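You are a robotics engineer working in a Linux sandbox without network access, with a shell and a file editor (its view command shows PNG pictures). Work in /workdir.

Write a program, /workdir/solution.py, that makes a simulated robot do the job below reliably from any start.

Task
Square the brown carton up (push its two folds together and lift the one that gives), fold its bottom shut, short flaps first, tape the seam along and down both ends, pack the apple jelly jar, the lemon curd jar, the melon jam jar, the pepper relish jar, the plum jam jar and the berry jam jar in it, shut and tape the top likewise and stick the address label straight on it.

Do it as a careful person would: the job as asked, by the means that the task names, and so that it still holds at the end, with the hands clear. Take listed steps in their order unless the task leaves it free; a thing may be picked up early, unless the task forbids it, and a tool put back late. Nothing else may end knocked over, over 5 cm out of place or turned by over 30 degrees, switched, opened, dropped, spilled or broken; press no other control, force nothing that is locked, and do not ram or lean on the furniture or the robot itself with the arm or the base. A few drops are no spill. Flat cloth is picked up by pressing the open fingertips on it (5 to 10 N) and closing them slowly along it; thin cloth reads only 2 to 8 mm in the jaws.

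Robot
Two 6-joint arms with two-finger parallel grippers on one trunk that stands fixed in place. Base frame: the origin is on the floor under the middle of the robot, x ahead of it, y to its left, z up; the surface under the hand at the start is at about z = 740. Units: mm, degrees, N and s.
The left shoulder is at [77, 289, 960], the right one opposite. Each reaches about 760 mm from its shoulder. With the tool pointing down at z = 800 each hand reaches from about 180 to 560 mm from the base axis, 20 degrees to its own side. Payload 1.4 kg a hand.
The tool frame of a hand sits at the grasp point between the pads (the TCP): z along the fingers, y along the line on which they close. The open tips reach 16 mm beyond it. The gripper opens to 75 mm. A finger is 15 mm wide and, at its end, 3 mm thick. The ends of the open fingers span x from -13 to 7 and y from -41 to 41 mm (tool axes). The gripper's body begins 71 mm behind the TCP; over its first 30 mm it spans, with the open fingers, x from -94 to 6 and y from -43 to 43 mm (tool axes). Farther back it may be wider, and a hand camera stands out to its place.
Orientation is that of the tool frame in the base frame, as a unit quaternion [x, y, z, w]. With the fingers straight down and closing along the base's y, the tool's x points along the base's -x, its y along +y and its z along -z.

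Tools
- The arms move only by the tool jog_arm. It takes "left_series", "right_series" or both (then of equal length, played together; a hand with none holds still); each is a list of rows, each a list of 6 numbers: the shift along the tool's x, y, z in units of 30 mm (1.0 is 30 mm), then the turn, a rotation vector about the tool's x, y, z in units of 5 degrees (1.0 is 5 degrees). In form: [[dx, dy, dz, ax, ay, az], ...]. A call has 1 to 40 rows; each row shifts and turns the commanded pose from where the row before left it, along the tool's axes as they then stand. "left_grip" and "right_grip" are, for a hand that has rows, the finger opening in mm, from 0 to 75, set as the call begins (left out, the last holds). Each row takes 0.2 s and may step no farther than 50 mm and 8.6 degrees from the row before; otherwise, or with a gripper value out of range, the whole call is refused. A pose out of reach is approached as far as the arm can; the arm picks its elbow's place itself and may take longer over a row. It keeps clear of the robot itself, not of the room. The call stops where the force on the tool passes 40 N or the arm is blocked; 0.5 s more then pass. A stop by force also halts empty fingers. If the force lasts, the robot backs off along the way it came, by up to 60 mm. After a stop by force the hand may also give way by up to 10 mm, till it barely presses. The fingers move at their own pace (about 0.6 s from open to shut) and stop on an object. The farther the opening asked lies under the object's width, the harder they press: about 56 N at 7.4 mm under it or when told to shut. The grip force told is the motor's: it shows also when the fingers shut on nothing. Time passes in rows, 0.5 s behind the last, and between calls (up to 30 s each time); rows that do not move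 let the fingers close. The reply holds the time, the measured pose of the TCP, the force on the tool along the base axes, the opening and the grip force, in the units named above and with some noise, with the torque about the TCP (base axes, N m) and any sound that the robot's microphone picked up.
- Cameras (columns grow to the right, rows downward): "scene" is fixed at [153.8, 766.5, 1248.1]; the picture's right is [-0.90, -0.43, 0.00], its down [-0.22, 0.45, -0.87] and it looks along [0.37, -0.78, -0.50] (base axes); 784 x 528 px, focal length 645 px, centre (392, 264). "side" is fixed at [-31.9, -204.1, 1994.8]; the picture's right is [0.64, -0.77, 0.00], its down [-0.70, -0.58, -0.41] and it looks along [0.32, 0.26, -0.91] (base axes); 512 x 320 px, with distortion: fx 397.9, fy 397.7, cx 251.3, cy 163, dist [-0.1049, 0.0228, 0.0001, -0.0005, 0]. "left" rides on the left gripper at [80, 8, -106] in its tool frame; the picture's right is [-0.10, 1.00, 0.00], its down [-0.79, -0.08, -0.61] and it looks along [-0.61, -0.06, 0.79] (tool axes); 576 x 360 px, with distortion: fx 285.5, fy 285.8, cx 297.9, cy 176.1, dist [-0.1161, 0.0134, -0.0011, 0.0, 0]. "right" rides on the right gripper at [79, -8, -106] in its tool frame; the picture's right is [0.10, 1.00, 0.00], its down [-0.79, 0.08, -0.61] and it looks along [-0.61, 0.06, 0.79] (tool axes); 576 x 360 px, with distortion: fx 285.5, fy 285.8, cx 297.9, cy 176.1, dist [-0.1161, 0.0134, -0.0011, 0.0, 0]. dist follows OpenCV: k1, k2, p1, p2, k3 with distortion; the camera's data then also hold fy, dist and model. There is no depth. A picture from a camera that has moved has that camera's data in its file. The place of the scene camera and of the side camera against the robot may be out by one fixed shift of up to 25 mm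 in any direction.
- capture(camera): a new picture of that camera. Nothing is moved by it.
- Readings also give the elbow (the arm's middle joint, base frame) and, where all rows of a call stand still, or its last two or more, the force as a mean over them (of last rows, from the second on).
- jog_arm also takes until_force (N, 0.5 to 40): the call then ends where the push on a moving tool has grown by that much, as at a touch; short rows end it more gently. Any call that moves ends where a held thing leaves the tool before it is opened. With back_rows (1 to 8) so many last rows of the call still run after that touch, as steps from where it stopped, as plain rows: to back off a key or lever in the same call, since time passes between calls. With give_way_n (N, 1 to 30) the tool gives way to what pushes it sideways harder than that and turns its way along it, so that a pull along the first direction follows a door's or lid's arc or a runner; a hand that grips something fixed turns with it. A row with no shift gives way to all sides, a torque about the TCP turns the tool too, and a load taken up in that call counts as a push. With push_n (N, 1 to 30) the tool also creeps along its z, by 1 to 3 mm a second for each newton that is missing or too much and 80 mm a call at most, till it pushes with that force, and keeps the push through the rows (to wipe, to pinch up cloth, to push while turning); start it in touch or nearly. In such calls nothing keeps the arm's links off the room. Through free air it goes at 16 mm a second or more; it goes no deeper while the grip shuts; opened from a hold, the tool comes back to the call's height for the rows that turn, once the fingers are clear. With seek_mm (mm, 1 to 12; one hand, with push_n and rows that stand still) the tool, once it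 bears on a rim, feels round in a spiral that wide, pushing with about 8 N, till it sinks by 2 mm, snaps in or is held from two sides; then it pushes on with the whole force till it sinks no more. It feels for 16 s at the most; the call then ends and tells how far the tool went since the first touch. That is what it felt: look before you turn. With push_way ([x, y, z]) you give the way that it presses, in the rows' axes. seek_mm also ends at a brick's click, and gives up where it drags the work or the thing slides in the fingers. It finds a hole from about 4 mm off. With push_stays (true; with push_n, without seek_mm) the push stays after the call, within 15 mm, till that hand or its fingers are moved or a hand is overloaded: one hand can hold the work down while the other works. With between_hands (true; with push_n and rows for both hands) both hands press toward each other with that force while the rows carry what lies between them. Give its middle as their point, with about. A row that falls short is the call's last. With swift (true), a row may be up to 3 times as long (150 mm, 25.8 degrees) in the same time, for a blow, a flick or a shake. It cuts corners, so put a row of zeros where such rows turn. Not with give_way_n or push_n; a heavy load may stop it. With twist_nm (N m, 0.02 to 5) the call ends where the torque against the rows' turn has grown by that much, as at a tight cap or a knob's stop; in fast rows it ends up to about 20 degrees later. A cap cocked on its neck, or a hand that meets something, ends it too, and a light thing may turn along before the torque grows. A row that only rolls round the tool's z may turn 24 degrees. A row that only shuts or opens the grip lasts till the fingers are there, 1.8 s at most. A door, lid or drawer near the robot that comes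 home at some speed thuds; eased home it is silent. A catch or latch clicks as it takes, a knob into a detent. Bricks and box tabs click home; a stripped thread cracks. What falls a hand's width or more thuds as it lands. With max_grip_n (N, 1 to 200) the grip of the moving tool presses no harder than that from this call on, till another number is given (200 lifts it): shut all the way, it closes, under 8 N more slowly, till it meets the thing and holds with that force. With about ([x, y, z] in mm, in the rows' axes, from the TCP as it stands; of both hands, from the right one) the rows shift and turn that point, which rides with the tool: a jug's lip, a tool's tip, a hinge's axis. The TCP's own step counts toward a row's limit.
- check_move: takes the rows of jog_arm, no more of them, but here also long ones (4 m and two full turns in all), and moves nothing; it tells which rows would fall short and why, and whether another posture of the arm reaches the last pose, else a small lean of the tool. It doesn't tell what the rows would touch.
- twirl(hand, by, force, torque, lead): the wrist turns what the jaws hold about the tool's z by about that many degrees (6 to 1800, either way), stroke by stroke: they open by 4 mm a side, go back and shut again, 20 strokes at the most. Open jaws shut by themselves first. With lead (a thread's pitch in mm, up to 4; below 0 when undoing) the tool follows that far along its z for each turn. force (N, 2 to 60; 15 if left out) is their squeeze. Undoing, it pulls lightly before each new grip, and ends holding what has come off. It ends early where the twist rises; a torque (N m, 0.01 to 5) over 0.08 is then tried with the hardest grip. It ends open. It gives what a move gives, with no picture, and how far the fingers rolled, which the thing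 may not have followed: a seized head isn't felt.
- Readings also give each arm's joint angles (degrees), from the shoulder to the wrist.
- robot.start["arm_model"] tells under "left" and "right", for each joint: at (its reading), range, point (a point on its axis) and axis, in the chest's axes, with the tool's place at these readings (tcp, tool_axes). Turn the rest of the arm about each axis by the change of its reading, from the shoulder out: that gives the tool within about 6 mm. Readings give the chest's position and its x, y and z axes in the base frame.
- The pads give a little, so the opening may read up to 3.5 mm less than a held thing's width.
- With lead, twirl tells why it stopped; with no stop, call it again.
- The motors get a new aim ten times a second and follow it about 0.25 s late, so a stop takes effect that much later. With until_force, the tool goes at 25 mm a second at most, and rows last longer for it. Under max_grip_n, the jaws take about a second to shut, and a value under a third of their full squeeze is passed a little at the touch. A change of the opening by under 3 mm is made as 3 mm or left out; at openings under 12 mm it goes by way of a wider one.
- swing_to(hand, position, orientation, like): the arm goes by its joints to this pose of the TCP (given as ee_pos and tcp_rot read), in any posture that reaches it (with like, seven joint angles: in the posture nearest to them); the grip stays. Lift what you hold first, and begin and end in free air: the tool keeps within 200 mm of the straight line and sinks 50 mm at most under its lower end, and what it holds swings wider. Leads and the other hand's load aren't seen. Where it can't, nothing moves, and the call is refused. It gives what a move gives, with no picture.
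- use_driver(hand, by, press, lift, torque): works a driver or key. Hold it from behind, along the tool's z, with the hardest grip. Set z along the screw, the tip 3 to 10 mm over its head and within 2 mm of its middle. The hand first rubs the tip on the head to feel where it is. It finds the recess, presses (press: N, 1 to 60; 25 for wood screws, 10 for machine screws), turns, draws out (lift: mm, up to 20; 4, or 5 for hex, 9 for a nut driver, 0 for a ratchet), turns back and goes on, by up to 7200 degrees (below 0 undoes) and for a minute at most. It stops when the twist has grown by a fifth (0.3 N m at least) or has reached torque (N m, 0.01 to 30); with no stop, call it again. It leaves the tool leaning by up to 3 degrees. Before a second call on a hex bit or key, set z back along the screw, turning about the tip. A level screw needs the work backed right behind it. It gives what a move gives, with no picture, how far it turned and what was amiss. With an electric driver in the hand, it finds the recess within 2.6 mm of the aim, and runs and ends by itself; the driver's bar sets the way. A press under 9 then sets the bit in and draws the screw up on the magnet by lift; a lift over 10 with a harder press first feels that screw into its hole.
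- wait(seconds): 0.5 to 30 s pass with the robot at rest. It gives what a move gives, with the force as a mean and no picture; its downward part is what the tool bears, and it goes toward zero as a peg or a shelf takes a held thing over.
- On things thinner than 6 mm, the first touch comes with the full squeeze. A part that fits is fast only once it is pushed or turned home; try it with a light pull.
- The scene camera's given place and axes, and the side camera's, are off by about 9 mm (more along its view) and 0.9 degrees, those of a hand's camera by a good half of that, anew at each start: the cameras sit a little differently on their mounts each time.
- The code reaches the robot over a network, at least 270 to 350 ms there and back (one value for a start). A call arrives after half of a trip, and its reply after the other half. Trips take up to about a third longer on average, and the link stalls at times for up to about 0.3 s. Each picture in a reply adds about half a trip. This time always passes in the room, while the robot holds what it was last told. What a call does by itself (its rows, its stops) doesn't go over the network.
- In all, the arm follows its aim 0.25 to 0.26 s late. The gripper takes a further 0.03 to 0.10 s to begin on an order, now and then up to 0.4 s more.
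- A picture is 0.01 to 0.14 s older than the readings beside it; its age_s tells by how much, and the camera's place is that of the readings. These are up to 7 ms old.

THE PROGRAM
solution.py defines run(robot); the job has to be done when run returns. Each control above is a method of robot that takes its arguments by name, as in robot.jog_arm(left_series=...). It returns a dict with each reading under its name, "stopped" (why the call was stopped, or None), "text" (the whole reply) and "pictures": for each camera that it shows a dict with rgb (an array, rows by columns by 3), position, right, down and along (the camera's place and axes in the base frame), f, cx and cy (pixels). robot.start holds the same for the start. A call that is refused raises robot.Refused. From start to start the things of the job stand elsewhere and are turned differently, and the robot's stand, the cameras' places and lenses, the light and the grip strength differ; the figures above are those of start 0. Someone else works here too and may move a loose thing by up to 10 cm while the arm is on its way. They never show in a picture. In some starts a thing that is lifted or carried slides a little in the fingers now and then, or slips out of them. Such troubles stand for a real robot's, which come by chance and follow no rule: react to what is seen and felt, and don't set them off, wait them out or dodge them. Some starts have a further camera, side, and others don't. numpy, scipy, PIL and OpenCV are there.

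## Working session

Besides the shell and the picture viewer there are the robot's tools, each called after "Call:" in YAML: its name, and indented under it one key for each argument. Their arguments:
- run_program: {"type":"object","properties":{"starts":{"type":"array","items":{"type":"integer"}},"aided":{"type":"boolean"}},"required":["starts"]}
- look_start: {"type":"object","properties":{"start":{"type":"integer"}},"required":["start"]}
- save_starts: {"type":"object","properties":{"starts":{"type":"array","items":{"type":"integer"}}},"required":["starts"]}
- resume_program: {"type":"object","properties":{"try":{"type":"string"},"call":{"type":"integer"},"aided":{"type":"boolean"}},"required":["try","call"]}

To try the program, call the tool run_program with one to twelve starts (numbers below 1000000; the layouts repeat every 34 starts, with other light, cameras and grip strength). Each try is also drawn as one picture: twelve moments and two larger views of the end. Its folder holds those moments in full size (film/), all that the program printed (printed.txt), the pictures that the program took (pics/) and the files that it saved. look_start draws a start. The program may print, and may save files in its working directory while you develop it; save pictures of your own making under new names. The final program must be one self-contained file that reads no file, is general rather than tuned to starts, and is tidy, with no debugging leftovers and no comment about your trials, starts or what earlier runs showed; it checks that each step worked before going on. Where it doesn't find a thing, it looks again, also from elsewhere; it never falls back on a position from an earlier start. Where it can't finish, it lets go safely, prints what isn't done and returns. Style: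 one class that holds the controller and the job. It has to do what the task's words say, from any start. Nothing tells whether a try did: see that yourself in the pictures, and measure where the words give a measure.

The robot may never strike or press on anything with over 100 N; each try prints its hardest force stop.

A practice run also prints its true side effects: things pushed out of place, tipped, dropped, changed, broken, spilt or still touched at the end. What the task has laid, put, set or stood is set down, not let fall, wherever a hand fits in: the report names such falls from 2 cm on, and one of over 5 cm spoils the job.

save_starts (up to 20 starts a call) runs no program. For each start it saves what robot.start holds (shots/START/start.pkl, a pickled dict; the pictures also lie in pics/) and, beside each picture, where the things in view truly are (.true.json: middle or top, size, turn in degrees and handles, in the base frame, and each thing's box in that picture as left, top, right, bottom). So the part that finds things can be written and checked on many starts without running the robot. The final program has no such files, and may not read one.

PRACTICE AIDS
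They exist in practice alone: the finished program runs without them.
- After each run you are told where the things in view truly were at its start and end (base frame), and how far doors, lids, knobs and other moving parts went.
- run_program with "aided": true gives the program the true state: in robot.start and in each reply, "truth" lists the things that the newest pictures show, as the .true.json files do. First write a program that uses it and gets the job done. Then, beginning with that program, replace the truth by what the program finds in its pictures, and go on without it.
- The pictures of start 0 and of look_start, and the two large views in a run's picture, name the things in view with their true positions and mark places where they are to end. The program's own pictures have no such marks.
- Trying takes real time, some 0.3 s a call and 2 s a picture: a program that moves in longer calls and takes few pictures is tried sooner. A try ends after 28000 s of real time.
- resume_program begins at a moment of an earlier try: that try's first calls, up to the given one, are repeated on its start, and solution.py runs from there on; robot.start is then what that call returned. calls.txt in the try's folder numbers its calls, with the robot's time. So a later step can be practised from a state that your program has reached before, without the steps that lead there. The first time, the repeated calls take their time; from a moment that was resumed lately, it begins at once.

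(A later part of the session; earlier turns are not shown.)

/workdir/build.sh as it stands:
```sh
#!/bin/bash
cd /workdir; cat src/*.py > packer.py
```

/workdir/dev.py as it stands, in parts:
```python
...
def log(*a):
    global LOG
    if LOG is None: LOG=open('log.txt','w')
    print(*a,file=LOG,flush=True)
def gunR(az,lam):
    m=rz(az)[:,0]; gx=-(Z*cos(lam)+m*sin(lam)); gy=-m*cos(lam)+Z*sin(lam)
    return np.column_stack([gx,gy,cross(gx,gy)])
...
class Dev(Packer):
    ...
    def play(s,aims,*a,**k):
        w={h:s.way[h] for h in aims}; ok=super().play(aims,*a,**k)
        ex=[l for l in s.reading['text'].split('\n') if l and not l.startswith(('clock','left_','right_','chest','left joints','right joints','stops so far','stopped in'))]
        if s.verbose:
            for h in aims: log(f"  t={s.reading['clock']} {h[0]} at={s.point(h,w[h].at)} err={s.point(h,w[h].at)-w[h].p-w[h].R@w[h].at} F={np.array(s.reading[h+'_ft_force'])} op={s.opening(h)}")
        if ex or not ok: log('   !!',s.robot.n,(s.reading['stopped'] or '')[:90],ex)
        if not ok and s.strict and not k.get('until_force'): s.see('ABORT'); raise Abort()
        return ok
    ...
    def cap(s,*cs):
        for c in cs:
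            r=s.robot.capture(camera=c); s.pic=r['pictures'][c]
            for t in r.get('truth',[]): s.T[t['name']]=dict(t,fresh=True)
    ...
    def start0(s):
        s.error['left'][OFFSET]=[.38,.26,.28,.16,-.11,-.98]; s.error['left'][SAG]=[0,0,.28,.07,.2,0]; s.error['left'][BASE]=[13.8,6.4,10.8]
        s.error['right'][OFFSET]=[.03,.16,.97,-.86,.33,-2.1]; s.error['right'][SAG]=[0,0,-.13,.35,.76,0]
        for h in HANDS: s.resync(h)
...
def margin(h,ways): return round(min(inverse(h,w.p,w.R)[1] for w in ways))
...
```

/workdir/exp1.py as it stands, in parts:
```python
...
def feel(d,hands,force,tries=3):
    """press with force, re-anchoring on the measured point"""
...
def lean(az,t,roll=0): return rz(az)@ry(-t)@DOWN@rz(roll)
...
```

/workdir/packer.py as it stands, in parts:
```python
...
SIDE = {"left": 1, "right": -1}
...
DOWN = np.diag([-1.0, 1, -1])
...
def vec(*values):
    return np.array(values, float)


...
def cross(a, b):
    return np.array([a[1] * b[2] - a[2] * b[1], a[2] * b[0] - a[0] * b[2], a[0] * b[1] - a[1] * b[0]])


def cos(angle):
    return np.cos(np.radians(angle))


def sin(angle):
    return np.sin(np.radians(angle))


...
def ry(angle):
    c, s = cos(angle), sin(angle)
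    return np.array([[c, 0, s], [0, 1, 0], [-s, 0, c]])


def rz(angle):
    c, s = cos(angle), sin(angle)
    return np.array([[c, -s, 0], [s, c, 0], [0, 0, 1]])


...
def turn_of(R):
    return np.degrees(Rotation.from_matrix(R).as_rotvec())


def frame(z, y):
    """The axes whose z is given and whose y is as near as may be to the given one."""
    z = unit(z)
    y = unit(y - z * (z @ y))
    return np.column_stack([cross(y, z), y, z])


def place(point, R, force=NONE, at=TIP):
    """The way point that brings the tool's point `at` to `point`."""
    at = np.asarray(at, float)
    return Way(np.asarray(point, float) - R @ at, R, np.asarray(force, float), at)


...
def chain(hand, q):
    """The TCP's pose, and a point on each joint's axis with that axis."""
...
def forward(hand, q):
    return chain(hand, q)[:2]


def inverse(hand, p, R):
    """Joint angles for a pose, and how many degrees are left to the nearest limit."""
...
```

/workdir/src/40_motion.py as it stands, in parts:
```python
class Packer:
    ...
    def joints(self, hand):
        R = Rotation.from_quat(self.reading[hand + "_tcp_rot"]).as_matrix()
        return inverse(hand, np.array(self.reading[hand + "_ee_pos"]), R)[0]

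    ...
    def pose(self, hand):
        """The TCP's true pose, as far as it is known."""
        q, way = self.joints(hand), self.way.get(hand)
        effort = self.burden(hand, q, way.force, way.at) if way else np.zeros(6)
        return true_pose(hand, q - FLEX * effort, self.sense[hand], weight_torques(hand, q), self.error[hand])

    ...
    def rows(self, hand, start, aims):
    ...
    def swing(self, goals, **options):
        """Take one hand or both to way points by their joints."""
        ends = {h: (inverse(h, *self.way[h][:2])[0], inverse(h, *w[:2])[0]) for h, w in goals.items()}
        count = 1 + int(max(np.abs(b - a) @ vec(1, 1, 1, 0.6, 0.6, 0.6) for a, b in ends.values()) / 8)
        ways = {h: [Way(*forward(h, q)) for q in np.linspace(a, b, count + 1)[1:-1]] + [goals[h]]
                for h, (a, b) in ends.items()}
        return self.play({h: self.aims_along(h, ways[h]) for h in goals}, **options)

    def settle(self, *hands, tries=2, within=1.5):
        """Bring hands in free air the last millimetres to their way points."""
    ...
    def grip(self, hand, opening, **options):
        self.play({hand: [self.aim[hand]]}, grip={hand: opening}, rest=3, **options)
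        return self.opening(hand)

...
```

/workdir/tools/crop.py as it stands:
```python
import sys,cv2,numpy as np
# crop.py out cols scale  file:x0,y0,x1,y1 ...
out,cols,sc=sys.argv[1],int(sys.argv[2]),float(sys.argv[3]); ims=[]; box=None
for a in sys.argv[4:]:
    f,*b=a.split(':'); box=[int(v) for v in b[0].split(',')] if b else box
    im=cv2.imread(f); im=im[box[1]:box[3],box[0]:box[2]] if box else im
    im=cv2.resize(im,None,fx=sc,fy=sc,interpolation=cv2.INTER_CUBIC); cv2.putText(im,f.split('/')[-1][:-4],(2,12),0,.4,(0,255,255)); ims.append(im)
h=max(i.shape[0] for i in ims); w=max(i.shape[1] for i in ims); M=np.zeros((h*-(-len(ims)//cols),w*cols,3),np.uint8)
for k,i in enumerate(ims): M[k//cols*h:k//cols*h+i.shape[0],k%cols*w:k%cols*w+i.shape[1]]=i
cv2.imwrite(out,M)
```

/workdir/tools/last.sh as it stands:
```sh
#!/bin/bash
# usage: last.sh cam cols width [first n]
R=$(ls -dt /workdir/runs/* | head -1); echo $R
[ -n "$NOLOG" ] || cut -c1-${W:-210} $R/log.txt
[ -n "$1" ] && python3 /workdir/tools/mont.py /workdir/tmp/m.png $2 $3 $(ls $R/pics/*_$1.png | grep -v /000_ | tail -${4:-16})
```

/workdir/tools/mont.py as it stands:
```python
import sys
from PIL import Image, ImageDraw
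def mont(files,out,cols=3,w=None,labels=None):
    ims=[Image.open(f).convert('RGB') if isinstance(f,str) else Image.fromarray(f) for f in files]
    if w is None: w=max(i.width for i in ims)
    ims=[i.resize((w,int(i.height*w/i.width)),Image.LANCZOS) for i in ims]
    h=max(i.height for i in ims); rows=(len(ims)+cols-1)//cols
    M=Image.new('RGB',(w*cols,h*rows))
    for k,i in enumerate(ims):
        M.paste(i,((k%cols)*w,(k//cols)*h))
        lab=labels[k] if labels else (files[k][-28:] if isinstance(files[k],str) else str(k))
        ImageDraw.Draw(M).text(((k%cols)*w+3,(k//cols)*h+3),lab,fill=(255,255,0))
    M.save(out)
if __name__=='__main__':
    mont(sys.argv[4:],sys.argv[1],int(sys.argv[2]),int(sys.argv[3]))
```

```bash
cd /workdir; W=200 tools/last.sh | sed 's/root=.*//' | tr -d '\n' | sed 's/T /\nT /g; s/  */ /g'; R=$(ls -dt runs/* | head -1); python3 tools/crop.py tmp/m.png 9 1 $(ls $R/pics/*_scene.png | sed 's/$/:370,110,540,350/')
```

```text
/workdir/runs/059_start0resumed 057_start0/end drift [array([ 0. , -0.2, 0. ]), array([0., 0., 0.])]
T out roller [140.4 -1.5 45.2] F [0.1 0.3 3.5] true [140.4 -1.5 45.2] lam 49 side 1 op 21.8
T near roller [132.3 0.5 31.7] F [-1.7 1.8 4.7] true [132.3 -0.8 31.7] lam 50 side -0 op 21.8MARK near call 363 t 622.1
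T 124 roller [124.4 -0.6 30.7] F [-2.5 2.2 5.1] true [126.2 0.7 34. ] lam 49 side 1 op 21.8
T 120 roller [121.2 -0.9 30.7] F [-1.3 1.2 4.4] true [123.2 0.2 35. ] lam 49 side 1 op 21.8
T 116 roller [120. 0.8 30.1] F [-0.3 0. 3.5] true [121.1 1.6 34.9] lam 49 side 1 op 21.8
T 112 roller [119.9 2.7 29.1] F [ 1.2 -1.5 2.3] true [121.4 6.1 34.6] lam 49 side 2 op 21.8
T down roller [119.7 4.1 9.8] F [-1.1 0.3 4.1] true [122.3 5.2 9.9] lam 48 side 1 op 21.8
T off roller [134.2 0. 14.6] F [-1.7 1.8 4.4] true [136.4 0.8 12.9] lam 49 side -0 op 21.8
T ('F', 1) roller [121. -0.2 35.7] F [ 0.2 -0.9 3.2] true [122.5 -0. 39.9] lam 49 side 1 op 21.8
T ('F', 1) roller [121.1 -1. 7. ] F [-1.9 1.1 5.3] true [121. 0.2 8.5] lam 50 side -0 op 21.8
T off roller [134.2 -2.3 6.7] F [-1.8 2. 4.9] true [133.8 -1.9 6.9] lam 50 side -1 op 21.8
T ('F', 2) roller [121.9 0.9 35.2] F [-0.1 -1.6 3.5] true [122.2 1.3 40. ] lam 49 side 1 op 21.8
T ('F', 2) roller [121.6 0.9 8.8] F [-0.3 -1.2 4. ] true [120.8 2.4 10.5] lam 50 side -0 op 21.8
T off roller [135. 1. 10.5] F [-1.2 1.3 4.1] true [135.1 1.7 10.6] lam 50 side -0 op 21.8 !! 388 ['heard: rip']
T ('F', 3.5) roller [122.7 1.1 34. ] F [ 0.3 -3.3 3.5] true [121. 1.3 40.6] lam 50 side 1 op 21.8 !! 390 ['heard: rip']
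T ('F', 3.5) roller [122.5 3. 10.6] F [-0.6 -2.4 4.3] true [122. 2.4 11.8] lam 49 side -0 op 21.8
T off roller [135.1 2.8 11.9] F [-1.8 1.6 4.4] true [136.3 2.5 11.9] lam 49 side 0 op 21.8MARK low call 394 t 665.2
T ('lam', 35) roller [135.2 -0.6 6.6] F [-1.6 1.2 5.1] true [139.6 0.7 11.2] lam 34 side -0 op 21.8
T ('lam', 20) roller [135. -1.5 5.9] F [-1.9 0.7 6. ] true [139.5 -2.9 12.1] lam 20 side -0 op 21.8
T ('lam', 5) roller [137.5 1.5 9.7] F [-1. -0.4 4.9] true [144.7 1. 17.2] lam 4 side 0 op 21.8
T ('lam', -10) roller [144.3 4.6 19.1] F [ 0.4 -1.2 1.3] true [152.8 2.2 29.3] lam -12 side 1 op 21.8
T ('s', 160) roller [160. -1.4 11.2] F [ 0.4 -0.2 3.4] true [163.8 -3. 17.1] lam 10 side 0 op 21.8
T ('s', 185) roller [182.2 0.7 14.8] F [0.5 0. 3.3] true [188.2 -3.5 21.1] lam 10 side 0 op 21.8 !! 407 ['heard: snap']
T ('s', 210) roller [206.4 0. 15.8] F [0.8 0. 3.1] true [213.6 -3.6 21.4] lam 10 side 0 op 21.8
T ('s', 240) roller [237.1 2. 15.7] F [ 0.4 -0. 3.2] true [243.6 -0. 21.6] lam 10 side 1 op 21.8
```

View /workdir/tmp/m.png

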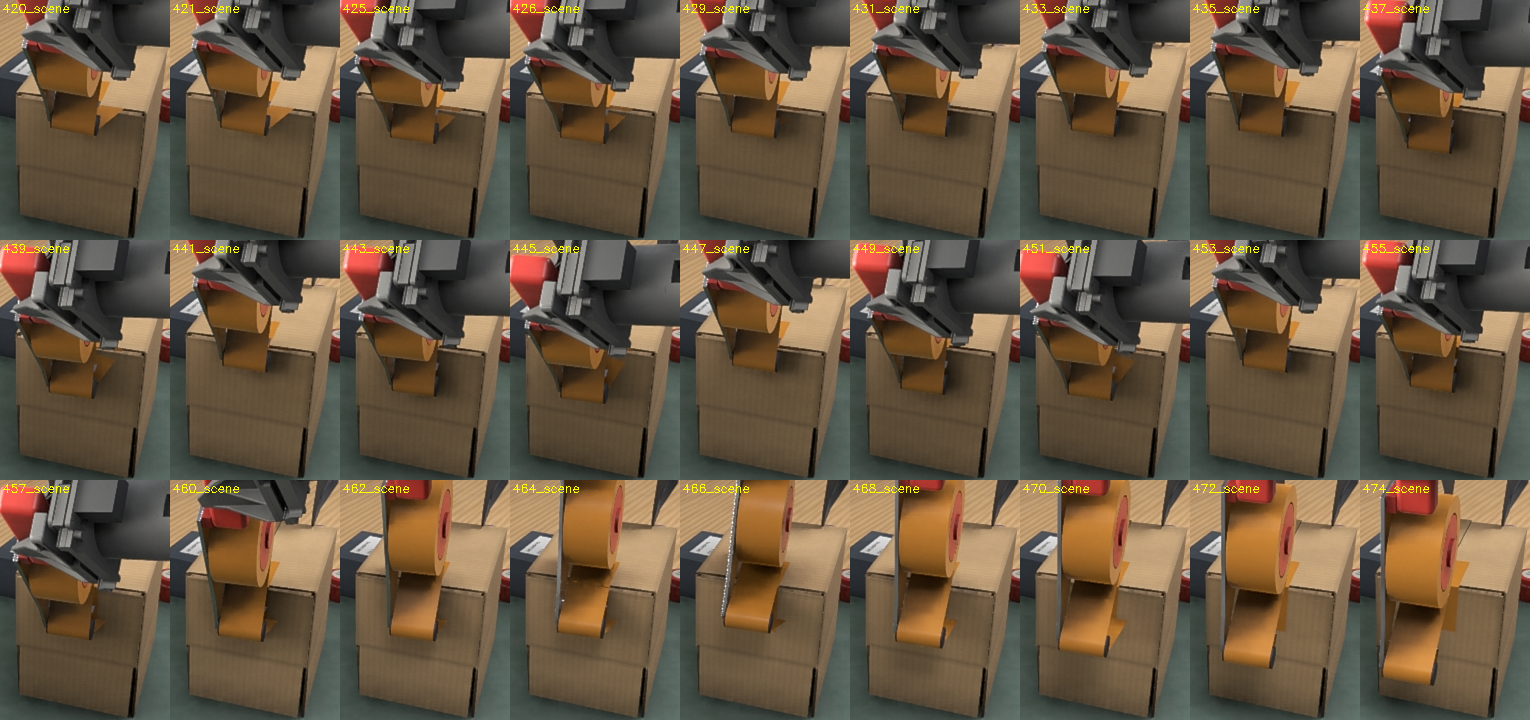

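```bash
cd /workdir
cat > solution.py <<'EOF'
import sys; sys.path.insert(0,'/workdir')
from exp1 import *
@safe
def run(robot):
    d=Dev(robot); out=[]
    P=vec(380,-40,900); u=rz(-55)[:,0]
    def rowsto(poses):
        p,O=forward(L,d.aim[L]); rows=[]
        for p1,O1 in poses: rows.append(np.r_[O.T@(p1-p)/30,turn_of(O.T@O1)/5].tolist()); p,O=p1,O1
        return rows
    OL=frame(u,Z)
    if inverse(L,P-u*150,OL)[1]<inverse(L,P-u*150,OL@rz(180))[1]: OL=OL@rz(180)
    d.swing({L:Way(P-u*190+Z*60,OL)},grip={L:0}); log(OL)
    for rel,op in((90,75),(90,0),(0,75),(180,75)):
        O=rz(125+rel-180)@DOWN; log(rel,op,inverse(R,P,O))
        d.swing({R:Way(P,O)},grip={R:op}); d.settle(R); d.grip(R,op)
        pr,Or=np.array(d.reading['right_ee_pos']),Rotation.from_quat(d.reading['right_tcp_rot']).as_matrix(); pa,Oa=forward(R,d.aim[R]); log('aim-meas',pa-pr)
        for x in ((0,-44,-80) if rel==90 else (0,)):
            ps=[]
            for z in (10,-20,-50,-70,-90,-120,-160):
                q=pa+Oa@[x,0,z]-OL@TIP; ps+=[(q-u*170,OL),(q,OL),(q-u*170,OL)]
            t=robot.check_move(left_series=rowsto(ps))['text']; log(rel,op,x,t[:900] if (rel,op,x)==(90,75,0) else re.findall(r'row (\d+).*?short by ([\d.]+)',t))
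    d.cap('scene')
EOF
```

```text
(no output)
```

Call:
run_program:
  starts: [0]
  aided: true

```text
start 0: the program ran to its end; ended at 44 s after 24 calls; force stops 0; side effects: none; picture: runs/060_start0/film.png
truly, at the start (base frame, mm): brown carton middle [380.0, 230.0, 742.0], turned -90.0 degrees; apple jelly jar middle [265.0, -85.0, 761.0], turned -99.0 degrees; brown carton inside top [335.0, 230.0, 818.0], turned -90.0 degrees; lemon curd jar middle [234.0, -181.0, 761.0], turned -174.0 degrees; melon jam jar middle [347.0, -85.0, 761.0], turned -81.0 degrees; pepper relish jar middle [356.0, -225.0, 761.0], turned -9.0 degrees; plum jam jar middle [450.0, -66.0, 761.0], turned -143.0 degrees; berry jam jar middle [552.0, 11.0, 761.0], turned 52.0 degrees; address label middle [550.0, -160.0, 815.0], turned -90.0 degrees; brown carton back bottom flap middle [291.0, 80.0, 751.0], turned to 0.0 degrees (shut 90.0, open 0.0); brown carton back wall middle [380.0, 80.0, 751.0], turned to 178.0 degrees (shut 90.0, open 0.0); brown carton right bottom flap middle [295.0, 50.0, 744.0], turned to -0.0 degrees (shut 90.0, open 0.0); brown carton right wall middle [380.0, 50.0, 744.0], turned to 2.0 degrees (shut 90.0, open 0.0); brown carton front bottom flap middle [291.0, 230.0, 742.0], turned to 0.0 degrees (shut 90.0, open 0.0); brown carton back top flap middle [469.0, 80.0, 751.0], turned to 0.0 degrees (shut 90.0, open 0.0); brown carton left bottom flap middle [295.0, 260.0, 748.0], turned to 0.0 degrees (shut 90.0, open 0.0)
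truly, at the end (base frame, mm): brown carton middle [380.0, 230.0, 742.0], turned -90.0 degrees; apple jelly jar middle [265.0, -85.0, 761.0], turned -99.0 degrees; brown carton inside top [335.0, 230.0, 818.0], turned -90.0 degrees; lemon curd jar middle [234.0, -181.0, 761.0], turned -174.0 degrees; melon jam jar middle [347.0, -85.0, 761.0], turned -81.0 degrees; pepper relish jar middle [356.0, -225.0, 761.0], turned -9.0 degrees; plum jam jar middle [450.0, -66.0, 761.0], turned -143.0 degrees; berry jam jar middle [552.0, 11.0, 761.0], turned 52.0 degrees; address label middle [550.0, -160.0, 815.0], turned -90.0 degrees; brown carton back bottom flap middle [291.0, 80.0, 751.0], turned to 0.0 degrees (shut 90.0, open 0.0); brown carton right wall middle [380.0, 50.0, 744.0], turned to 2.0 degrees (shut 90.0, open 0.0); brown carton right bottom flap middle [295.0, 50.0, 744.0], turned to -0.0 degrees (shut 90.0, open 0.0); brown carton back wall middle [380.0, 80.0, 751.0], turned to 178.0 degrees (shut 90.0, open 0.0); brown carton right top flap middle [465.0, 50.0, 744.0], turned to -0.0 degrees (shut 90.0, open 0.0); brown carton back top flap middle [469.0, 80.0, 751.0], turned to 0.0 degrees (shut 90.0, open 0.0); brown carton front bottom flap middle [291.0, 230.0, 742.0], turned to 0.0 degrees (shut 90.0, open 0.0)
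truly, parts that move: brown carton back bottom flap turns from 90 (shut) to 0 (open) degrees: 0 at the start, 0 to 0 on the way, 0 at the end; brown carton back wall turns from 90 (shut) to 0 (open) degrees: 178 at the start, 178 to 178 on the way, 178 at the end; brown carton right bottom flap turns from 90 (shut) to 0 (open) degrees: -0 at the start, -0 to -0 on the way, -0 at the end; brown carton right wall turns from 90 (shut) to 0 (open) degrees: 2 at the start, 2 to 2 on the way, 2 at the end; brown carton front bottom flap turns from 90 (shut) to 0 (open) degrees: 0 at the start, 0 to 0 on the way, 0 at the end; brown carton back top flap turns from 90 (shut) to 0 (open) degrees: 0 at the start, 0 to 0 on the way, 0 at the end; brown carton left bottom flap turns from 90 (shut) to 0 (open) degrees: 0 at the start, 0 to 0 on the way, 0 at the end; brown carton left wall turns from 90 (shut) to 0 (open) degrees: 2 at the start, 2 to 2 on the way, 2 at the end
```

```bash
cd /workdir; W=1000 tools/last.sh
```

```text
/workdir/runs/060_start0
[[-0.8 -0.   0.6]
 [-0.6 -0.  -0.8]
 [ 0.  -1.   0. ]]
90 75 (array([38.7, 44.2, 61.6, 74.2, 90. ,  3.7]), np.float64(13.781021238048965))
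aim-meas [-2.3 -2.3  6.8]
90 75 0 left hand would fall short: row 1, 2, 3, 4, 5, 6, 7, 8, 9, 10, 12, 13, 15 (row 1: joint 3, 4 at its end (1 is at the shoulder); short by 42.0 mm and 14.0 degrees; another posture of the arm reaches the last pose)
90 75 -44 [('1', '37.0')]
90 75 -80 [('1', '59.0')]
90 0 (array([38.7, 44.2, 61.6, 74.2, 90. ,  3.7]), np.float64(13.781021238048965))
aim-meas [ 1.   2.3 14.2]
90 0 0 [('1', '27.0')]
90 0 -44 [('1', '32.0')]
90 0 -80 [('1', '60.0')]
0 75 (array([33. , 32.7, 80.6, 66.7, 90. , 88. ]), np.float64(21.293038647435537))
aim-meas [ 2.6 -2.3  5.6]
0 75 0 [('1', '35.0')]
180 75 (array([ 45.1,  34.2,  78.2,  67.6,  90. , -79.9]), np.float64(20.433919869424642))
aim-meas [-1.   0.2  1.3]
180 75 0 [('1', '40.0')]
```

```bash
cd /workdir; cat > solution.py <<'EOF'
import sys; sys.path.insert(0,'/workdir')
from exp1 import *
@safe
def run(robot):
    d=Dev(robot)
    P=vec(520,0,980); u=rz(-45)[:,0]
    def rowsto(poses):
        p,O=forward(L,d.aim[L]); rows=[]
        for p1,O1 in poses: rows.append(np.r_[O.T@(p1-p)/30,turn_of(O.T@O1)/5].tolist()); p,O=p1,O1
        return rows
    OL=lean(-45,90)
    d.swing({L:place(P-u*170,OL)},grip={L:0}); d.grip(L,0)
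    for roll,op in((0,75),(0,30),(90,75),(-90,75)):
        O=lean(45,90,roll); d.swing({R:Way(P,O)},grip={R:op}); d.settle(R); d.grip(R,op); d.play({R:[d.joints(R)+FRICTION*0]})
        pr,Or=np.array(d.reading['right_ee_pos']),Rotation.from_quat(d.reading['right_tcp_rot']).as_matrix(); pa,Oa=forward(R,d.aim[R]); log(roll,op,'aim-meas',pa-pr,'probe from',Oa.T@-u)
        for x in ((0,-44,-80) if roll==0 else (0,)):
            o=[]
            for z in (12,-10,-30,-50,-70,-90,-120,-160):
                q=pa+Oa@[x,0,z]-OL@TIP
                t=robot.check_move(left_series=rowsto([(q-u*160,OL),(q+u*0,OL)]))['text']; m=re.findall(r'row (\d+): (\w+ \w+).*?short by ([\d.]+)',t); o.append((z,m[0][2] if m and m[0][:2]==('2','the arm') else m))
            log(roll,op,x,o)
        d.cap('scene')
EOF
```

```text
(no output)
```

Call:
run_program:
  starts: [0]
  aided: true

```text
start 0: the program ran to its end; ended at 76 s after 87 calls; force stops 0; side effects: none; picture: runs/061_start0/film.png
truly, at the start (base frame, mm): brown carton middle [380.0, 230.0, 742.0], turned -90.0 degrees; apple jelly jar middle [265.0, -85.0, 761.0], turned -99.0 degrees; brown carton inside top [335.0, 230.0, 818.0], turned -90.0 degrees; lemon curd jar middle [234.0, -181.0, 761.0], turned -174.0 degrees; melon jam jar middle [347.0, -85.0, 761.0], turned -81.0 degrees; pepper relish jar middle [356.0, -225.0, 761.0], turned -9.0 degrees; plum jam jar middle [450.0, -66.0, 761.0], turned -143.0 degrees; berry jam jar middle [552.0, 11.0, 761.0], turned 52.0 degrees; address label middle [550.0, -160.0, 815.0], turned -90.0 degrees; brown carton back bottom flap middle [291.0, 80.0, 751.0], turned to 0.0 degrees (shut 90.0, open 0.0); brown carton back wall middle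 [380.0, 80.0, 751.0], turned to 178.0 degrees (shut 90.0, open 0.0); brown carton right bottom flap middle [295.0, 50.0, 744.0], turned to -0.0 degrees (shut 90.0, open 0.0); brown carton right wall middle [380.0, 50.0, 744.0], turned to 2.0 degrees (shut 90.0, open 0.0); brown carton front bottom flap middle [291.0, 230.0, 742.0], turned to 0.0 degrees (shut 90.0, open 0.0); brown carton back top flap middle [469.0, 80.0, 751.0], turned to 0.0 degrees (shut 90.0, open 0.0); brown carton left bottom flap middle [295.0, 260.0, 748.0], turned to 0.0 degrees (shut 90.0, open 0.0)
truly, at the end (base frame, mm): brown carton middle [380.0, 230.0, 742.0], turned -90.0 degrees; apple jelly jar middle [265.0, -85.0, 761.0], turned -99.0 degrees; brown carton inside top [335.0, 230.0, 818.0], turned -90.0 degrees; lemon curd jar middle [234.0, -181.0, 761.0], turned -174.0 degrees; melon jam jar middle [347.0, -85.0, 761.0], turned -81.0 degrees; pepper relish jar middle [356.0, -225.0, 761.0], turned -9.0 degrees; plum jam jar middle [450.0, -66.0, 761.0], turned -143.0 degrees; berry jam jar middle [552.0, 11.0, 761.0], turned 52.0 degrees; address label middle [550.0, -160.0, 815.0], turned -90.0 degrees; brown carton back wall middle [380.0, 80.0, 751.0], turned to 178.0 degrees (shut 90.0, open 0.0); brown carton back top flap middle [469.0, 80.0, 751.0], turned to 0.0 degrees (shut 90.0, open 0.0); brown carton back bottom flap middle [291.0, 80.0, 751.0], turned to 0.0 degrees (shut 90.0, open 0.0); brown carton left wall middle [380.0, 260.0, 748.0], turned to 2.0 degrees (shut 90.0, open 0.0); brown carton front top flap middle [469.0, 230.0, 742.0], turned to 0.0 degrees (shut 90.0, open 0.0); brown carton left top flap middle [465.0, 260.0, 748.0], turned to 0.0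 degrees (shut 90.0, open 0.0); brown carton front bottom flap middle [291.0, 230.0, 742.0], turned to 0.0 degrees (shut 90.0, open 0.0)
truly, parts that move: brown carton back bottom flap turns from 90 (shut) to 0 (open) degrees: 0 at the start, 0 to 0 on the way, 0 at the end; brown carton back wall turns from 90 (shut) to 0 (open) degrees: 178 at the start, 178 to 178 on the way, 178 at the end; brown carton right bottom flap turns from 90 (shut) to 0 (open) degrees: -0 at the start, -0 to -0 on the way, -0 at the end; brown carton right wall turns from 90 (shut) to 0 (open) degrees: 2 at the start, 2 to 2 on the way, 2 at the end; brown carton front bottom flap turns from 90 (shut) to 0 (open) degrees: 0 at the start, 0 to 0 on the way, 0 at the end; brown carton back top flap turns from 90 (shut) to 0 (open) degrees: 0 at the start, 0 to 0 on the way, 0 at the end; brown carton left bottom flap turns from 90 (shut) to 0 (open) degrees: 0 at the start, 0 to 0 on the way, 0 at the end; brown carton right top flap turns from 90 (shut) to 0 (open) degrees: -0 at the start, -0 to -0 on the way, -0 at the end
```

```bash
cd /workdir; W=400 tools/last.sh scene 2 780 4
```

```text
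/workdir/runs/061_start0
0 75 aim-meas [-0.8  1.4 -0.7] probe from [-0.  1. -0.]
0 75 0 [(12, []), (-10, []), (-30, []), (-50, []), (-70, []), (-90, []), (-120, []), (-160, [])]
0 75 -44 [(12, []), (-10, []), (-30, []), (-50, []), (-70, []), (-90, []), (-120, []), (-160, '32.0')]
0 75 -80 [(12, []), (-10, []), (-30, []), (-50, []), (-70, []), (-90, []), (-120, []), (-160, '30.0')]
0 30 aim-meas [-0.9  0.9 -0.2] probe from [ 0.  1. -0.]
0 30 0 [(12, []), (-10, []), (-30, []), (-50, []), (-70, []), (-90, []), (-120, []), (-160, [])]
0 30 -44 [(12, []), (-10, []), (-30, []), (-50, []), (-70, []), (-90, []), (-120, []), (-160, '32.0')]
0 30 -80 [(12, []), (-10, []), (-30, []), (-50, []), (-70, []), (-90, []), (-120, []), (-160, '30.0')]
90 75 aim-meas [-0.5  0.8 -0.3] probe from [ 1. -0.  0.]
90 75 0 [(12, []), (-10, []), (-30, []), (-50, []), (-70, []), (-90, []), (-120, []), (-160, [])]
-90 75 aim-meas [-1.1  1.3  0.6] probe from [-1. -0.  0.]
-90 75 0 [(12, []), (-10, []), (-30, []), (-50, []), (-70, []), (-90, []), (-120, '41.0'), (-160, '76.0')]
```

View /workdir/tmp/m.png

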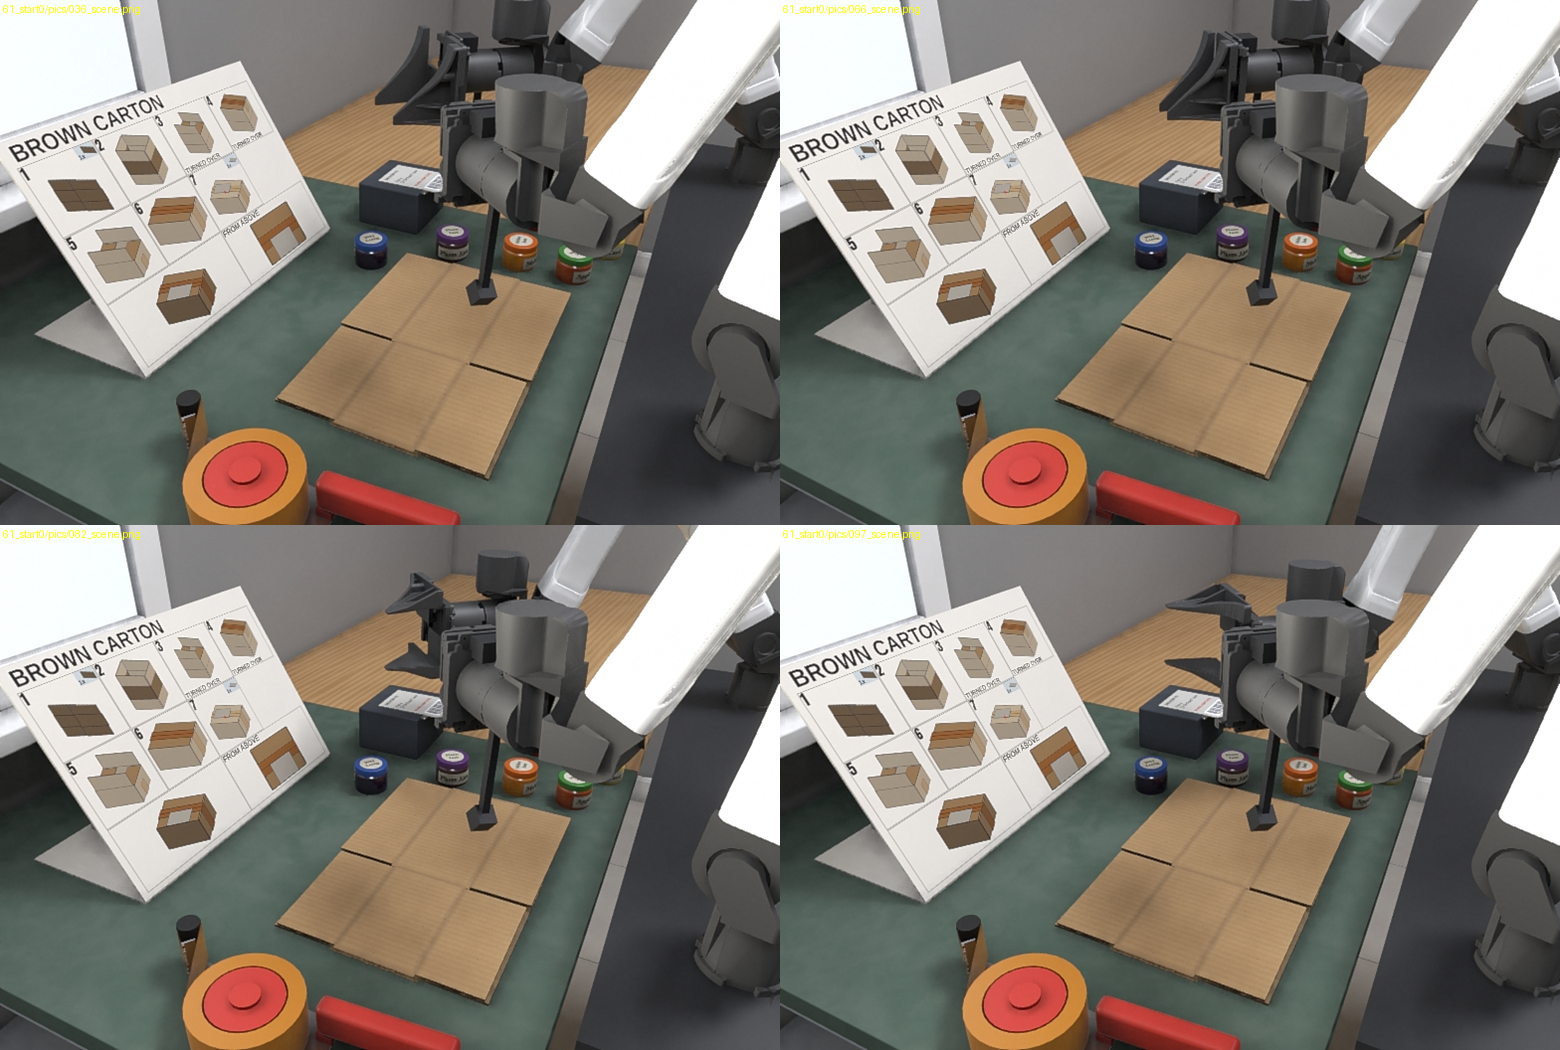

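```bash
cd /workdir
cat > solution.py <<'EOF'
import sys; sys.path.insert(0,'/workdir')
from exp1 import *
@safe
def run(robot):
    d=Dev(robot); d.start0()
    d.swing({R:place([440,-420,900],lean(-15,10))})
    for op in (75,52,0):
      for t,roll in ((8,90),(20,90),(30,90),(42,90),(54,90))+(((54,0),(42,118),(54,118)) if op==0 else ()):
        O=lean(-15,t,roll); sg=-np.sign(O[2,1]) if roll else 0; at=vec(-3,sg*(op/2+3),16); P=vec(470 if t<40 else 530,-420,740)
        d.go(R,place(P+Z*50,O,at=at),grip=op); d.go(R,place(P,O,[0,0,-2],at),step=6)
        p=feel(d,[R],{R:[0,0,-3]},2)[R]; O1=d.pose(R)[1]; u=-O1[2]
        log(op,t,roll,'dir',np.round(u*100),'tip above',round(p[2]-740,1),'support',round(u@at+p[2]-740,1),margin(R,[place(P,O,at=at)]))
        d.go(R,place(P+Z*50,O,at=at))
EOF
```

```text
(no output)
```

Call:
run_program:
  starts: [0]
  aided: true

```text
start 0: the program ran to its end; ended at 178 s after 91 calls; force stops 0; side effects: none; picture: runs/062_start0/film.png
truly, at the start (base frame, mm): brown carton middle [380.0, 230.0, 742.0], turned -90.0 degrees; apple jelly jar middle [265.0, -85.0, 761.0], turned -99.0 degrees; brown carton inside top [335.0, 230.0, 818.0], turned -90.0 degrees; lemon curd jar middle [234.0, -181.0, 761.0], turned -174.0 degrees; melon jam jar middle [347.0, -85.0, 761.0], turned -81.0 degrees; pepper relish jar middle [356.0, -225.0, 761.0], turned -9.0 degrees; plum jam jar middle [450.0, -66.0, 761.0], turned -143.0 degrees; berry jam jar middle [552.0, 11.0, 761.0], turned 52.0 degrees; address label middle [550.0, -160.0, 815.0], turned -90.0 degrees; brown carton back bottom flap middle [291.0, 80.0, 751.0], turned to 0.0 degrees (shut 90.0, open 0.0); brown carton back wall middle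 [380.0, 80.0, 751.0], turned to 178.0 degrees (shut 90.0, open 0.0); brown carton right bottom flap middle [295.0, 50.0, 744.0], turned to -0.0 degrees (shut 90.0, open 0.0); brown carton right wall middle [380.0, 50.0, 744.0], turned to 2.0 degrees (shut 90.0, open 0.0); brown carton front bottom flap middle [291.0, 230.0, 742.0], turned to 0.0 degrees (shut 90.0, open 0.0); brown carton back top flap middle [469.0, 80.0, 751.0], turned to 0.0 degrees (shut 90.0, open 0.0); brown carton left bottom flap middle [295.0, 260.0, 748.0], turned to 0.0 degrees (shut 90.0, open 0.0)
truly, at the end (base frame, mm): brown carton middle [380.0, 230.0, 742.0], turned -90.0 degrees; apple jelly jar middle [265.0, -85.0, 761.0], turned -99.0 degrees; brown carton inside top [335.0, 230.0, 818.0], turned -90.0 degrees; lemon curd jar middle [234.0, -181.0, 761.0], turned -174.0 degrees; melon jam jar middle [347.0, -85.0, 761.0], turned -81.0 degrees; pepper relish jar middle [356.0, -225.0, 761.0], turned -9.0 degrees; plum jam jar middle [450.0, -66.0, 761.0], turned -143.0 degrees; berry jam jar middle [552.0, 11.0, 761.0], turned 52.0 degrees; address label middle [550.0, -160.0, 815.0], turned -90.0 degrees; brown carton back bottom flap middle [291.0, 80.0, 751.0], turned to 0.0 degrees (shut 90.0, open 0.0); brown carton back wall middle [380.0, 80.0, 751.0], turned to 178.0 degrees (shut 90.0, open 0.0); label feeder middle [576.0, -160.0, 777.0], turned -90.0 degrees; brown carton front bottom flap middle [291.0, 230.0, 742.0], turned to 0.0 degrees (shut 90.0, open 0.0); brown carton back top flap middle [469.0, 80.0, 751.0], turned to 0.0 degrees (shut 90.0, open 0.0); brown carton left bottom flap middle [295.0, 260.0, 748.0], turned to 0.0 degrees (shut 90.0, open 0.0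); brown carton left wall middle [380.0, 260.0, 748.0], turned to 2.0 degrees (shut 90.0, open 0.0)
truly, parts that move: brown carton back bottom flap turns from 90 (shut) to 0 (open) degrees: 0 at the start, 0 to 0 on the way, 0 at the end; brown carton back wall turns from 90 (shut) to 0 (open) degrees: 178 at the start, 178 to 178 on the way, 178 at the end; brown carton right bottom flap turns from 90 (shut) to 0 (open) degrees: -0 at the start, -0 to -0 on the way, -0 at the end; brown carton right wall turns from 90 (shut) to 0 (open) degrees: 2 at the start, 2 to 2 on the way, 2 at the end; brown carton front bottom flap turns from 90 (shut) to 0 (open) degrees: 0 at the start, 0 to 0 on the way, 0 at the end; brown carton back top flap turns from 90 (shut) to 0 (open) degrees: 0 at the start, 0 to 0 on the way, 0 at the end; brown carton left bottom flap turns from 90 (shut) to 0 (open) degrees: 0 at the start, 0 to 0 on the way, 0 at the end; brown carton left wall turns from 90 (shut) to 0 (open) degrees: 2 at the start, 2 to 2 on the way, 2 at the end
```

```bash
cd /workdir; W=400 tools/last.sh
```

```text
/workdir/runs/062_start0
75 8 90 dir [ -0. -13.  99.] tip above -1.0 support 20.2 31
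75 20 90 dir [ -0. -32.  95.] tip above -1.4 support 26.7 35
75 30 90 dir [ -1. -47.  88.] tip above -1.8 support 31.5 35
75 42 90 dir [  0. -64.  77.] tip above -1.8 support 36.4 32
75 54 90 dir [ -3. -79.  62.] tip above -4.3 support 37.5 31
52 8 90 dir [  1. -13.  99.] tip above -1.2 support 18.4 33
52 20 90 dir [ -0. -32.  95.] tip above -1.7 support 22.8 35
52 30 90 dir [ -1. -48.  88.] tip above -2.2 support 25.7 35
52 42 90 dir [ -0. -64.  77.] tip above -2.1 support 28.8 32
52 54 90 dir [ -1. -80.  60.] tip above -3.9 support 28.9 31
0 8 90 dir [  1. -12.  99.] tip above -1.9 support 14.4 35
0 20 90 dir [ -1. -31.  95.] tip above -2.5 support 13.7 35
0 30 90 dir [ -2. -47.  88.] tip above -2.8 support 12.8 35
0 42 90 dir [  0. -65.  76.] tip above -4.6 support 9.6 32
0 54 90 dir [ -1. -80.  59.] tip above -5.2 support 6.7 31
0 54 0 dir [79.  1. 61.] tip above 3.1 support 10.5 44
0 42 118 dir [-33. -56.  76.] tip above -3.6 support 11.3 4
0 54 118 dir [-37. -71.  59.] tip above 6.6 support 19.3 3
```

```bash
cd /workdir; cat > src/30_shapes.py <<'EOF'
def hand_balls(hand, opening):
    """Balls (x, y, z, radius) that fill the fingers, the gripper and the camera, in tool axes."""
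    finger = [(-3, 1, 9, 8), (-5, 4, -10, 11), (-9, 8, -33, 15), (-33, 7, -44, 13),
              (-12, 18, -64, 19), (-44, 18, -66, 19), (-74, 18, -68, 19)]
    balls = [(x, s * (opening / 2 + y), z, r) for x, y, z, r in finger for s in (-1, 1)]
    balls += [(x, y, -87, 21) for x in (-14, -44, -74) for y in (-24, 24)]
    side = 8 * SIDE[hand]
    return np.array(balls + [(-44, 0, -120, 32), (-44, 0, -160, 34), (12, side, -135, 14),
                             (45, side, -128, 12), (80, side, -115, 20)], float)


def moved(balls, p, R):
    return np.column_stack([p + balls[:, :3] @ R.T, balls[:, 3]])


def arm_balls(hand, q, balls):
    """The hand's balls and the arm's in the base frame."""
    p, R, points, axes = chain(hand, q)
    links = [points[4] + SIDE[hand] * axes[4] * 50, points[3], (points[3] + points[4]) / 2]
    links += list(np.linspace(points[3], points[2], 7)[1:]) + list(np.linspace(points[2], points[1], 6)[1:-1])
    return np.vstack([moved(balls, p, R), np.column_stack([links, np.full(len(links), 37.0)])])


def gap(a, b):
    """The least distance between two sets of balls."""
    return (np.linalg.norm(a[:, None, :3] - b[:, :3], axis=2) - a[:, None, 3] - b[:, 3]).min()


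def block_gap(balls, centre, axes, half):
    """The least distance between balls and a block."""
    out = np.abs((balls[:, :3] - centre) @ axes) - half
    return (np.linalg.norm(np.maximum(out, 0), axis=1) + np.minimum(out.max(1), 0) - balls[:, 3]).min()


EOF
./build.sh; cat > tmp/hold.py <<'EOF'
import sys; sys.path.insert(0,'/workdir')
from exp1 import *
from scipy.optimize import differential_evolution as de
GUN=np.array([(33+30*cos(t),8+30*sin(t),0,32) for t in range(0,360,60)]+[(x,-17,0,18) for x in range(-145,-30,28)]+[(100,-30,0,27),(135,-45,0,26)],float)
def gunposes(c,az,tg,lam,pts):
    T=ry(-tg)@DOWN@rz(180); m=rz(az)[:,0]; o=[]
    for s,h in pts:
        G=gunR(az,lam); org=c+m*s+Z*h-G@[141.5,-50.5,0]; q,mg=inverse(L,org+G@[-65,-17,-8],G@T)
        o.append((np.vstack([arm_balls(L,q,hand_balls(L,22)),moved(GUN,org,G)]),mg))
    return o
def cost(v,c,az,tg,pts,show=False):
    s,nn,ra,rt,rr,lam=v; m=rz(az)[:,0]; n=cross(m,Z); P=gunposes(c,az,tg,lam,pts)
    w=place(c+m*s+n*nn+Z*54,lean(ra,rt,rr)); q,mg=inverse(R,w.p,w.R); B=arm_balls(R,q,hand_balls(R,0))
    g=min(gap(B,A) for A,_ in P); bx=block_gap(B[6:],c-Z*36,rz(az),vec(109,79,90)); ml=min(x for _,x in P)
    wr=chain(R,q)[2][3:5,0].min()
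    if show: print(c,az,tg,np.round(v),'gap',round(g),'box',round(bx),'marg',round(mg),round(ml),'wristx',round(wr))
    return -min(g,bx*3+10,mg*4,ml*4,(wr-140))
if __name__=='__main__':
  for c,az in (((405,20),90),((405,20),105),((405,80),90),((450,40),90),((450,100),90),((450,100),105),((400,0),25),((400,-50),20),((400,0),10)):
    for tg in (15,28):
        c3=vec(*c,866); a=(c3,az,tg,[(-150,10),(-121,8),(-121,60),(-90,66)])
        r=de(cost,[(-90,85),(-60,60),(-20,130),(10,75),(-110,110),(-25,20)],args=a,maxiter=25,popsize=8,seed=1,polish=False); cost(r.x,*a,True)
EOF
time python3 tmp/hold.py
```

```text
[405.  20. 866.] 90 15 [ 69. -27.  24.  73. -28.  14.] gap 51 box 16 marg 49 27 wristx 191
[405.  20. 866.] 90 28 [ 80. -41. -13.  73. -44.  20.] gap 62 box 20 marg 15 24 wristx 202
[405.  20. 866.] 105 15 [ 75. -27.  19.  63.  59.  15.] gap 58 box 16 marg 36 16 wristx 198
[405.  20. 866.] 105 28 [ 11. -29. -15.  72.   9.  20.] gap 61 box 17 marg 18 15 wristx 204
[405.  80. 866.] 90 15 [ 56. -29.  -0.  75. -54.  16.] gap 51 box 13 marg 21 36 wristx 190
[405.  80. 866.] 90 28 [ 61. -38.  -7.  69. -54.  12.] gap 62 box 21 marg 17 24 wristx 203
[450.  40. 866.] 90 15 [ 31. -44.  21.  73. -25.   6.] gap 71 box 28 marg 50 19 wristx 212
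[450.  40. 866.] 90 28 [ 83. -43.  -3.  74. -39.  19.] gap 81 box 25 marg 22 23 wristx 222
[450. 100. 866.] 90 15 [ 75. -43.  27.  75. -49.  10.] gap 75 box 25 marg 38 31 wristx 215
[450. 100. 866.] 90 28 [ 76. -43.   5.  72. -41.  10.] gap 82 box 27 marg 24 21 wristx 222
[450. 100. 866.] 105 15 [ 78. -41.  43.  73. -39.  13.] gap 79 box 25 marg 45 25 wristx 219
[450. 100. 866.] 105 28 [ 82. -35.  26.  62. -53.  18.] gap 82 box 25 marg 33 21 wristx 222
[400.   0. 866.] 25 15 [67. 60. 83. 67. 44.  8.] gap 117 box 40 marg 30 42 wristx 450
[400.   0. 866.] 25 28 [66. 60. 85. 64. 44. 18.] gap 117 box 41 marg 31 31 wristx 461
[400. -50. 866.] 20 15 [53. 58. 84. 63. 50. 17.] gap 116 box 39 marg 29 38 wristx 452
[400. -50. 866.] 20 28 [49. 59. 83. 63. 52. 11.] gap 114 box 39 marg 29 29 wristx 447
[400.   0. 866.] 10 15 [84. 60. 76. 59. 23. -7.] gap 140 box 44 marg 35 41 wristx 433
[400.   0. 866.] 10 28 [82. 59. 80. 62. 24. -6.] gap 142 box 43 marg 35 38 wristx 437
real	0m52.154s
user	0m52.036s
sys	0m0.184s
```

```bash
cd /workdir; cat > tmp/hold2.py <<'EOF'
from hold import *
def cost(v,c,P,az,show=False):
    s,nn,ra,rt,rr=v; m=rz(az)[:,0]; n=cross(m,Z)
    w=place(c+m*s+n*nn+Z*54,lean(ra,rt,rr)); q,mg=inverse(R,w.p,w.R); B=arm_balls(R,q,hand_balls(R,0))
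    A=np.vstack([A for A,_ in P]); g=gap(B[4:],A); g2=gap(B[:4],A); bx=block_gap(B[6:],c-Z*36,rz(az),vec(109,79,90)); ml=min(x for _,x in P)
    wr=chain(R,q)[2][3:5,0].min()
    if show: print(c,az,np.round(v),'gap',round(g),round(g2),'box',round(bx),'marg',round(mg),round(ml),'wristx',round(wr))
    return -min(g,g2*2,bx*4,mg*4,(wr-140))+abs(s)*.03
for c,az in (((405,20),90),((405,80),90),((450,40),90),((450,100),90),((420,40),75),((420,40),105)):
    for tg in (15,28):
        c3=vec(*c,866); P=gunposes(c3,az,tg,12,[(-150,10),(-121,8),(-121,60)])+gunposes(c3,az,tg,18,[(s,66) for s in range(-90,110,30)])+gunposes(c3,az,tg,50,[(122,50),(122,8)])
        r=de(cost,[(-60,80),(-62,-30),(-20,130),(10,80),(-110,110)],args=(c3,P,az),maxiter=20,popsize=8,seed=1,polish=False); print(tg,end=' '); cost(r.x,c3,P,az,True)
EOF
cd tmp; time python3 hold2.py
```

```text
15 [405.  20. 866.] 90 [  -0.  -59.  -18.   75. -108.] gap 48 34 box 17 marg 13 23 wristx 188
28 [405.  20. 866.] 90 [   9.  -52.  -15.   70. -108.] gap 51 28 box 13 marg 18 14 wristx 191
15 [405.  80. 866.] 90 [  13.  -53.  -15.   75. -106.] gap 54 29 box 13 marg 13 26 wristx 190
28 [405.  80. 866.] 90 [  -5.  -55.  -18.   71. -107.] gap 54 29 box 14 marg 17 24 wristx 194
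15 [450.  40. 866.] 90 [  26.  -61.   -9.   75. -107.] gap 64 36 box 24 marg 17 25 wristx 205
28 [450.  40. 866.] 90 [  7. -62.  -7.  74. -56.] gap 66 37 box 30 marg 20 13 wristx 206
15 [450. 100. 866.] 90 [ 29. -62.  -8.  74. -97.] gap 66 36 box 26 marg 16 32 wristx 207
28 [450. 100. 866.] 90 [  1. -62.  -7.  72. -88.] gap 65 36 box 27 marg 20 23 wristx 208
15 [420.  40. 866.] 75 [  77.  -57.  -10.   74. -108.] gap 61 32 box 28 marg 15 34 wristx 207
28 [420.  40. 866.] 75 [ 56. -61. -10.  74. -92.] gap 61 35 box 32 marg 15 25 wristx 202
15 [420.  40. 866.] 105 [ -8. -57. -11.  80. -58.] gap 45 32 box 13 marg 12 14 wristx 184
28 [420.  40. 866.] 105 [ 40. -52.  55.  72. -77.] gap 48 26 box 15 marg 31 -11 wristx 189
real	0m16.220s
user	0m16.266s
sys	0m0.113s
```

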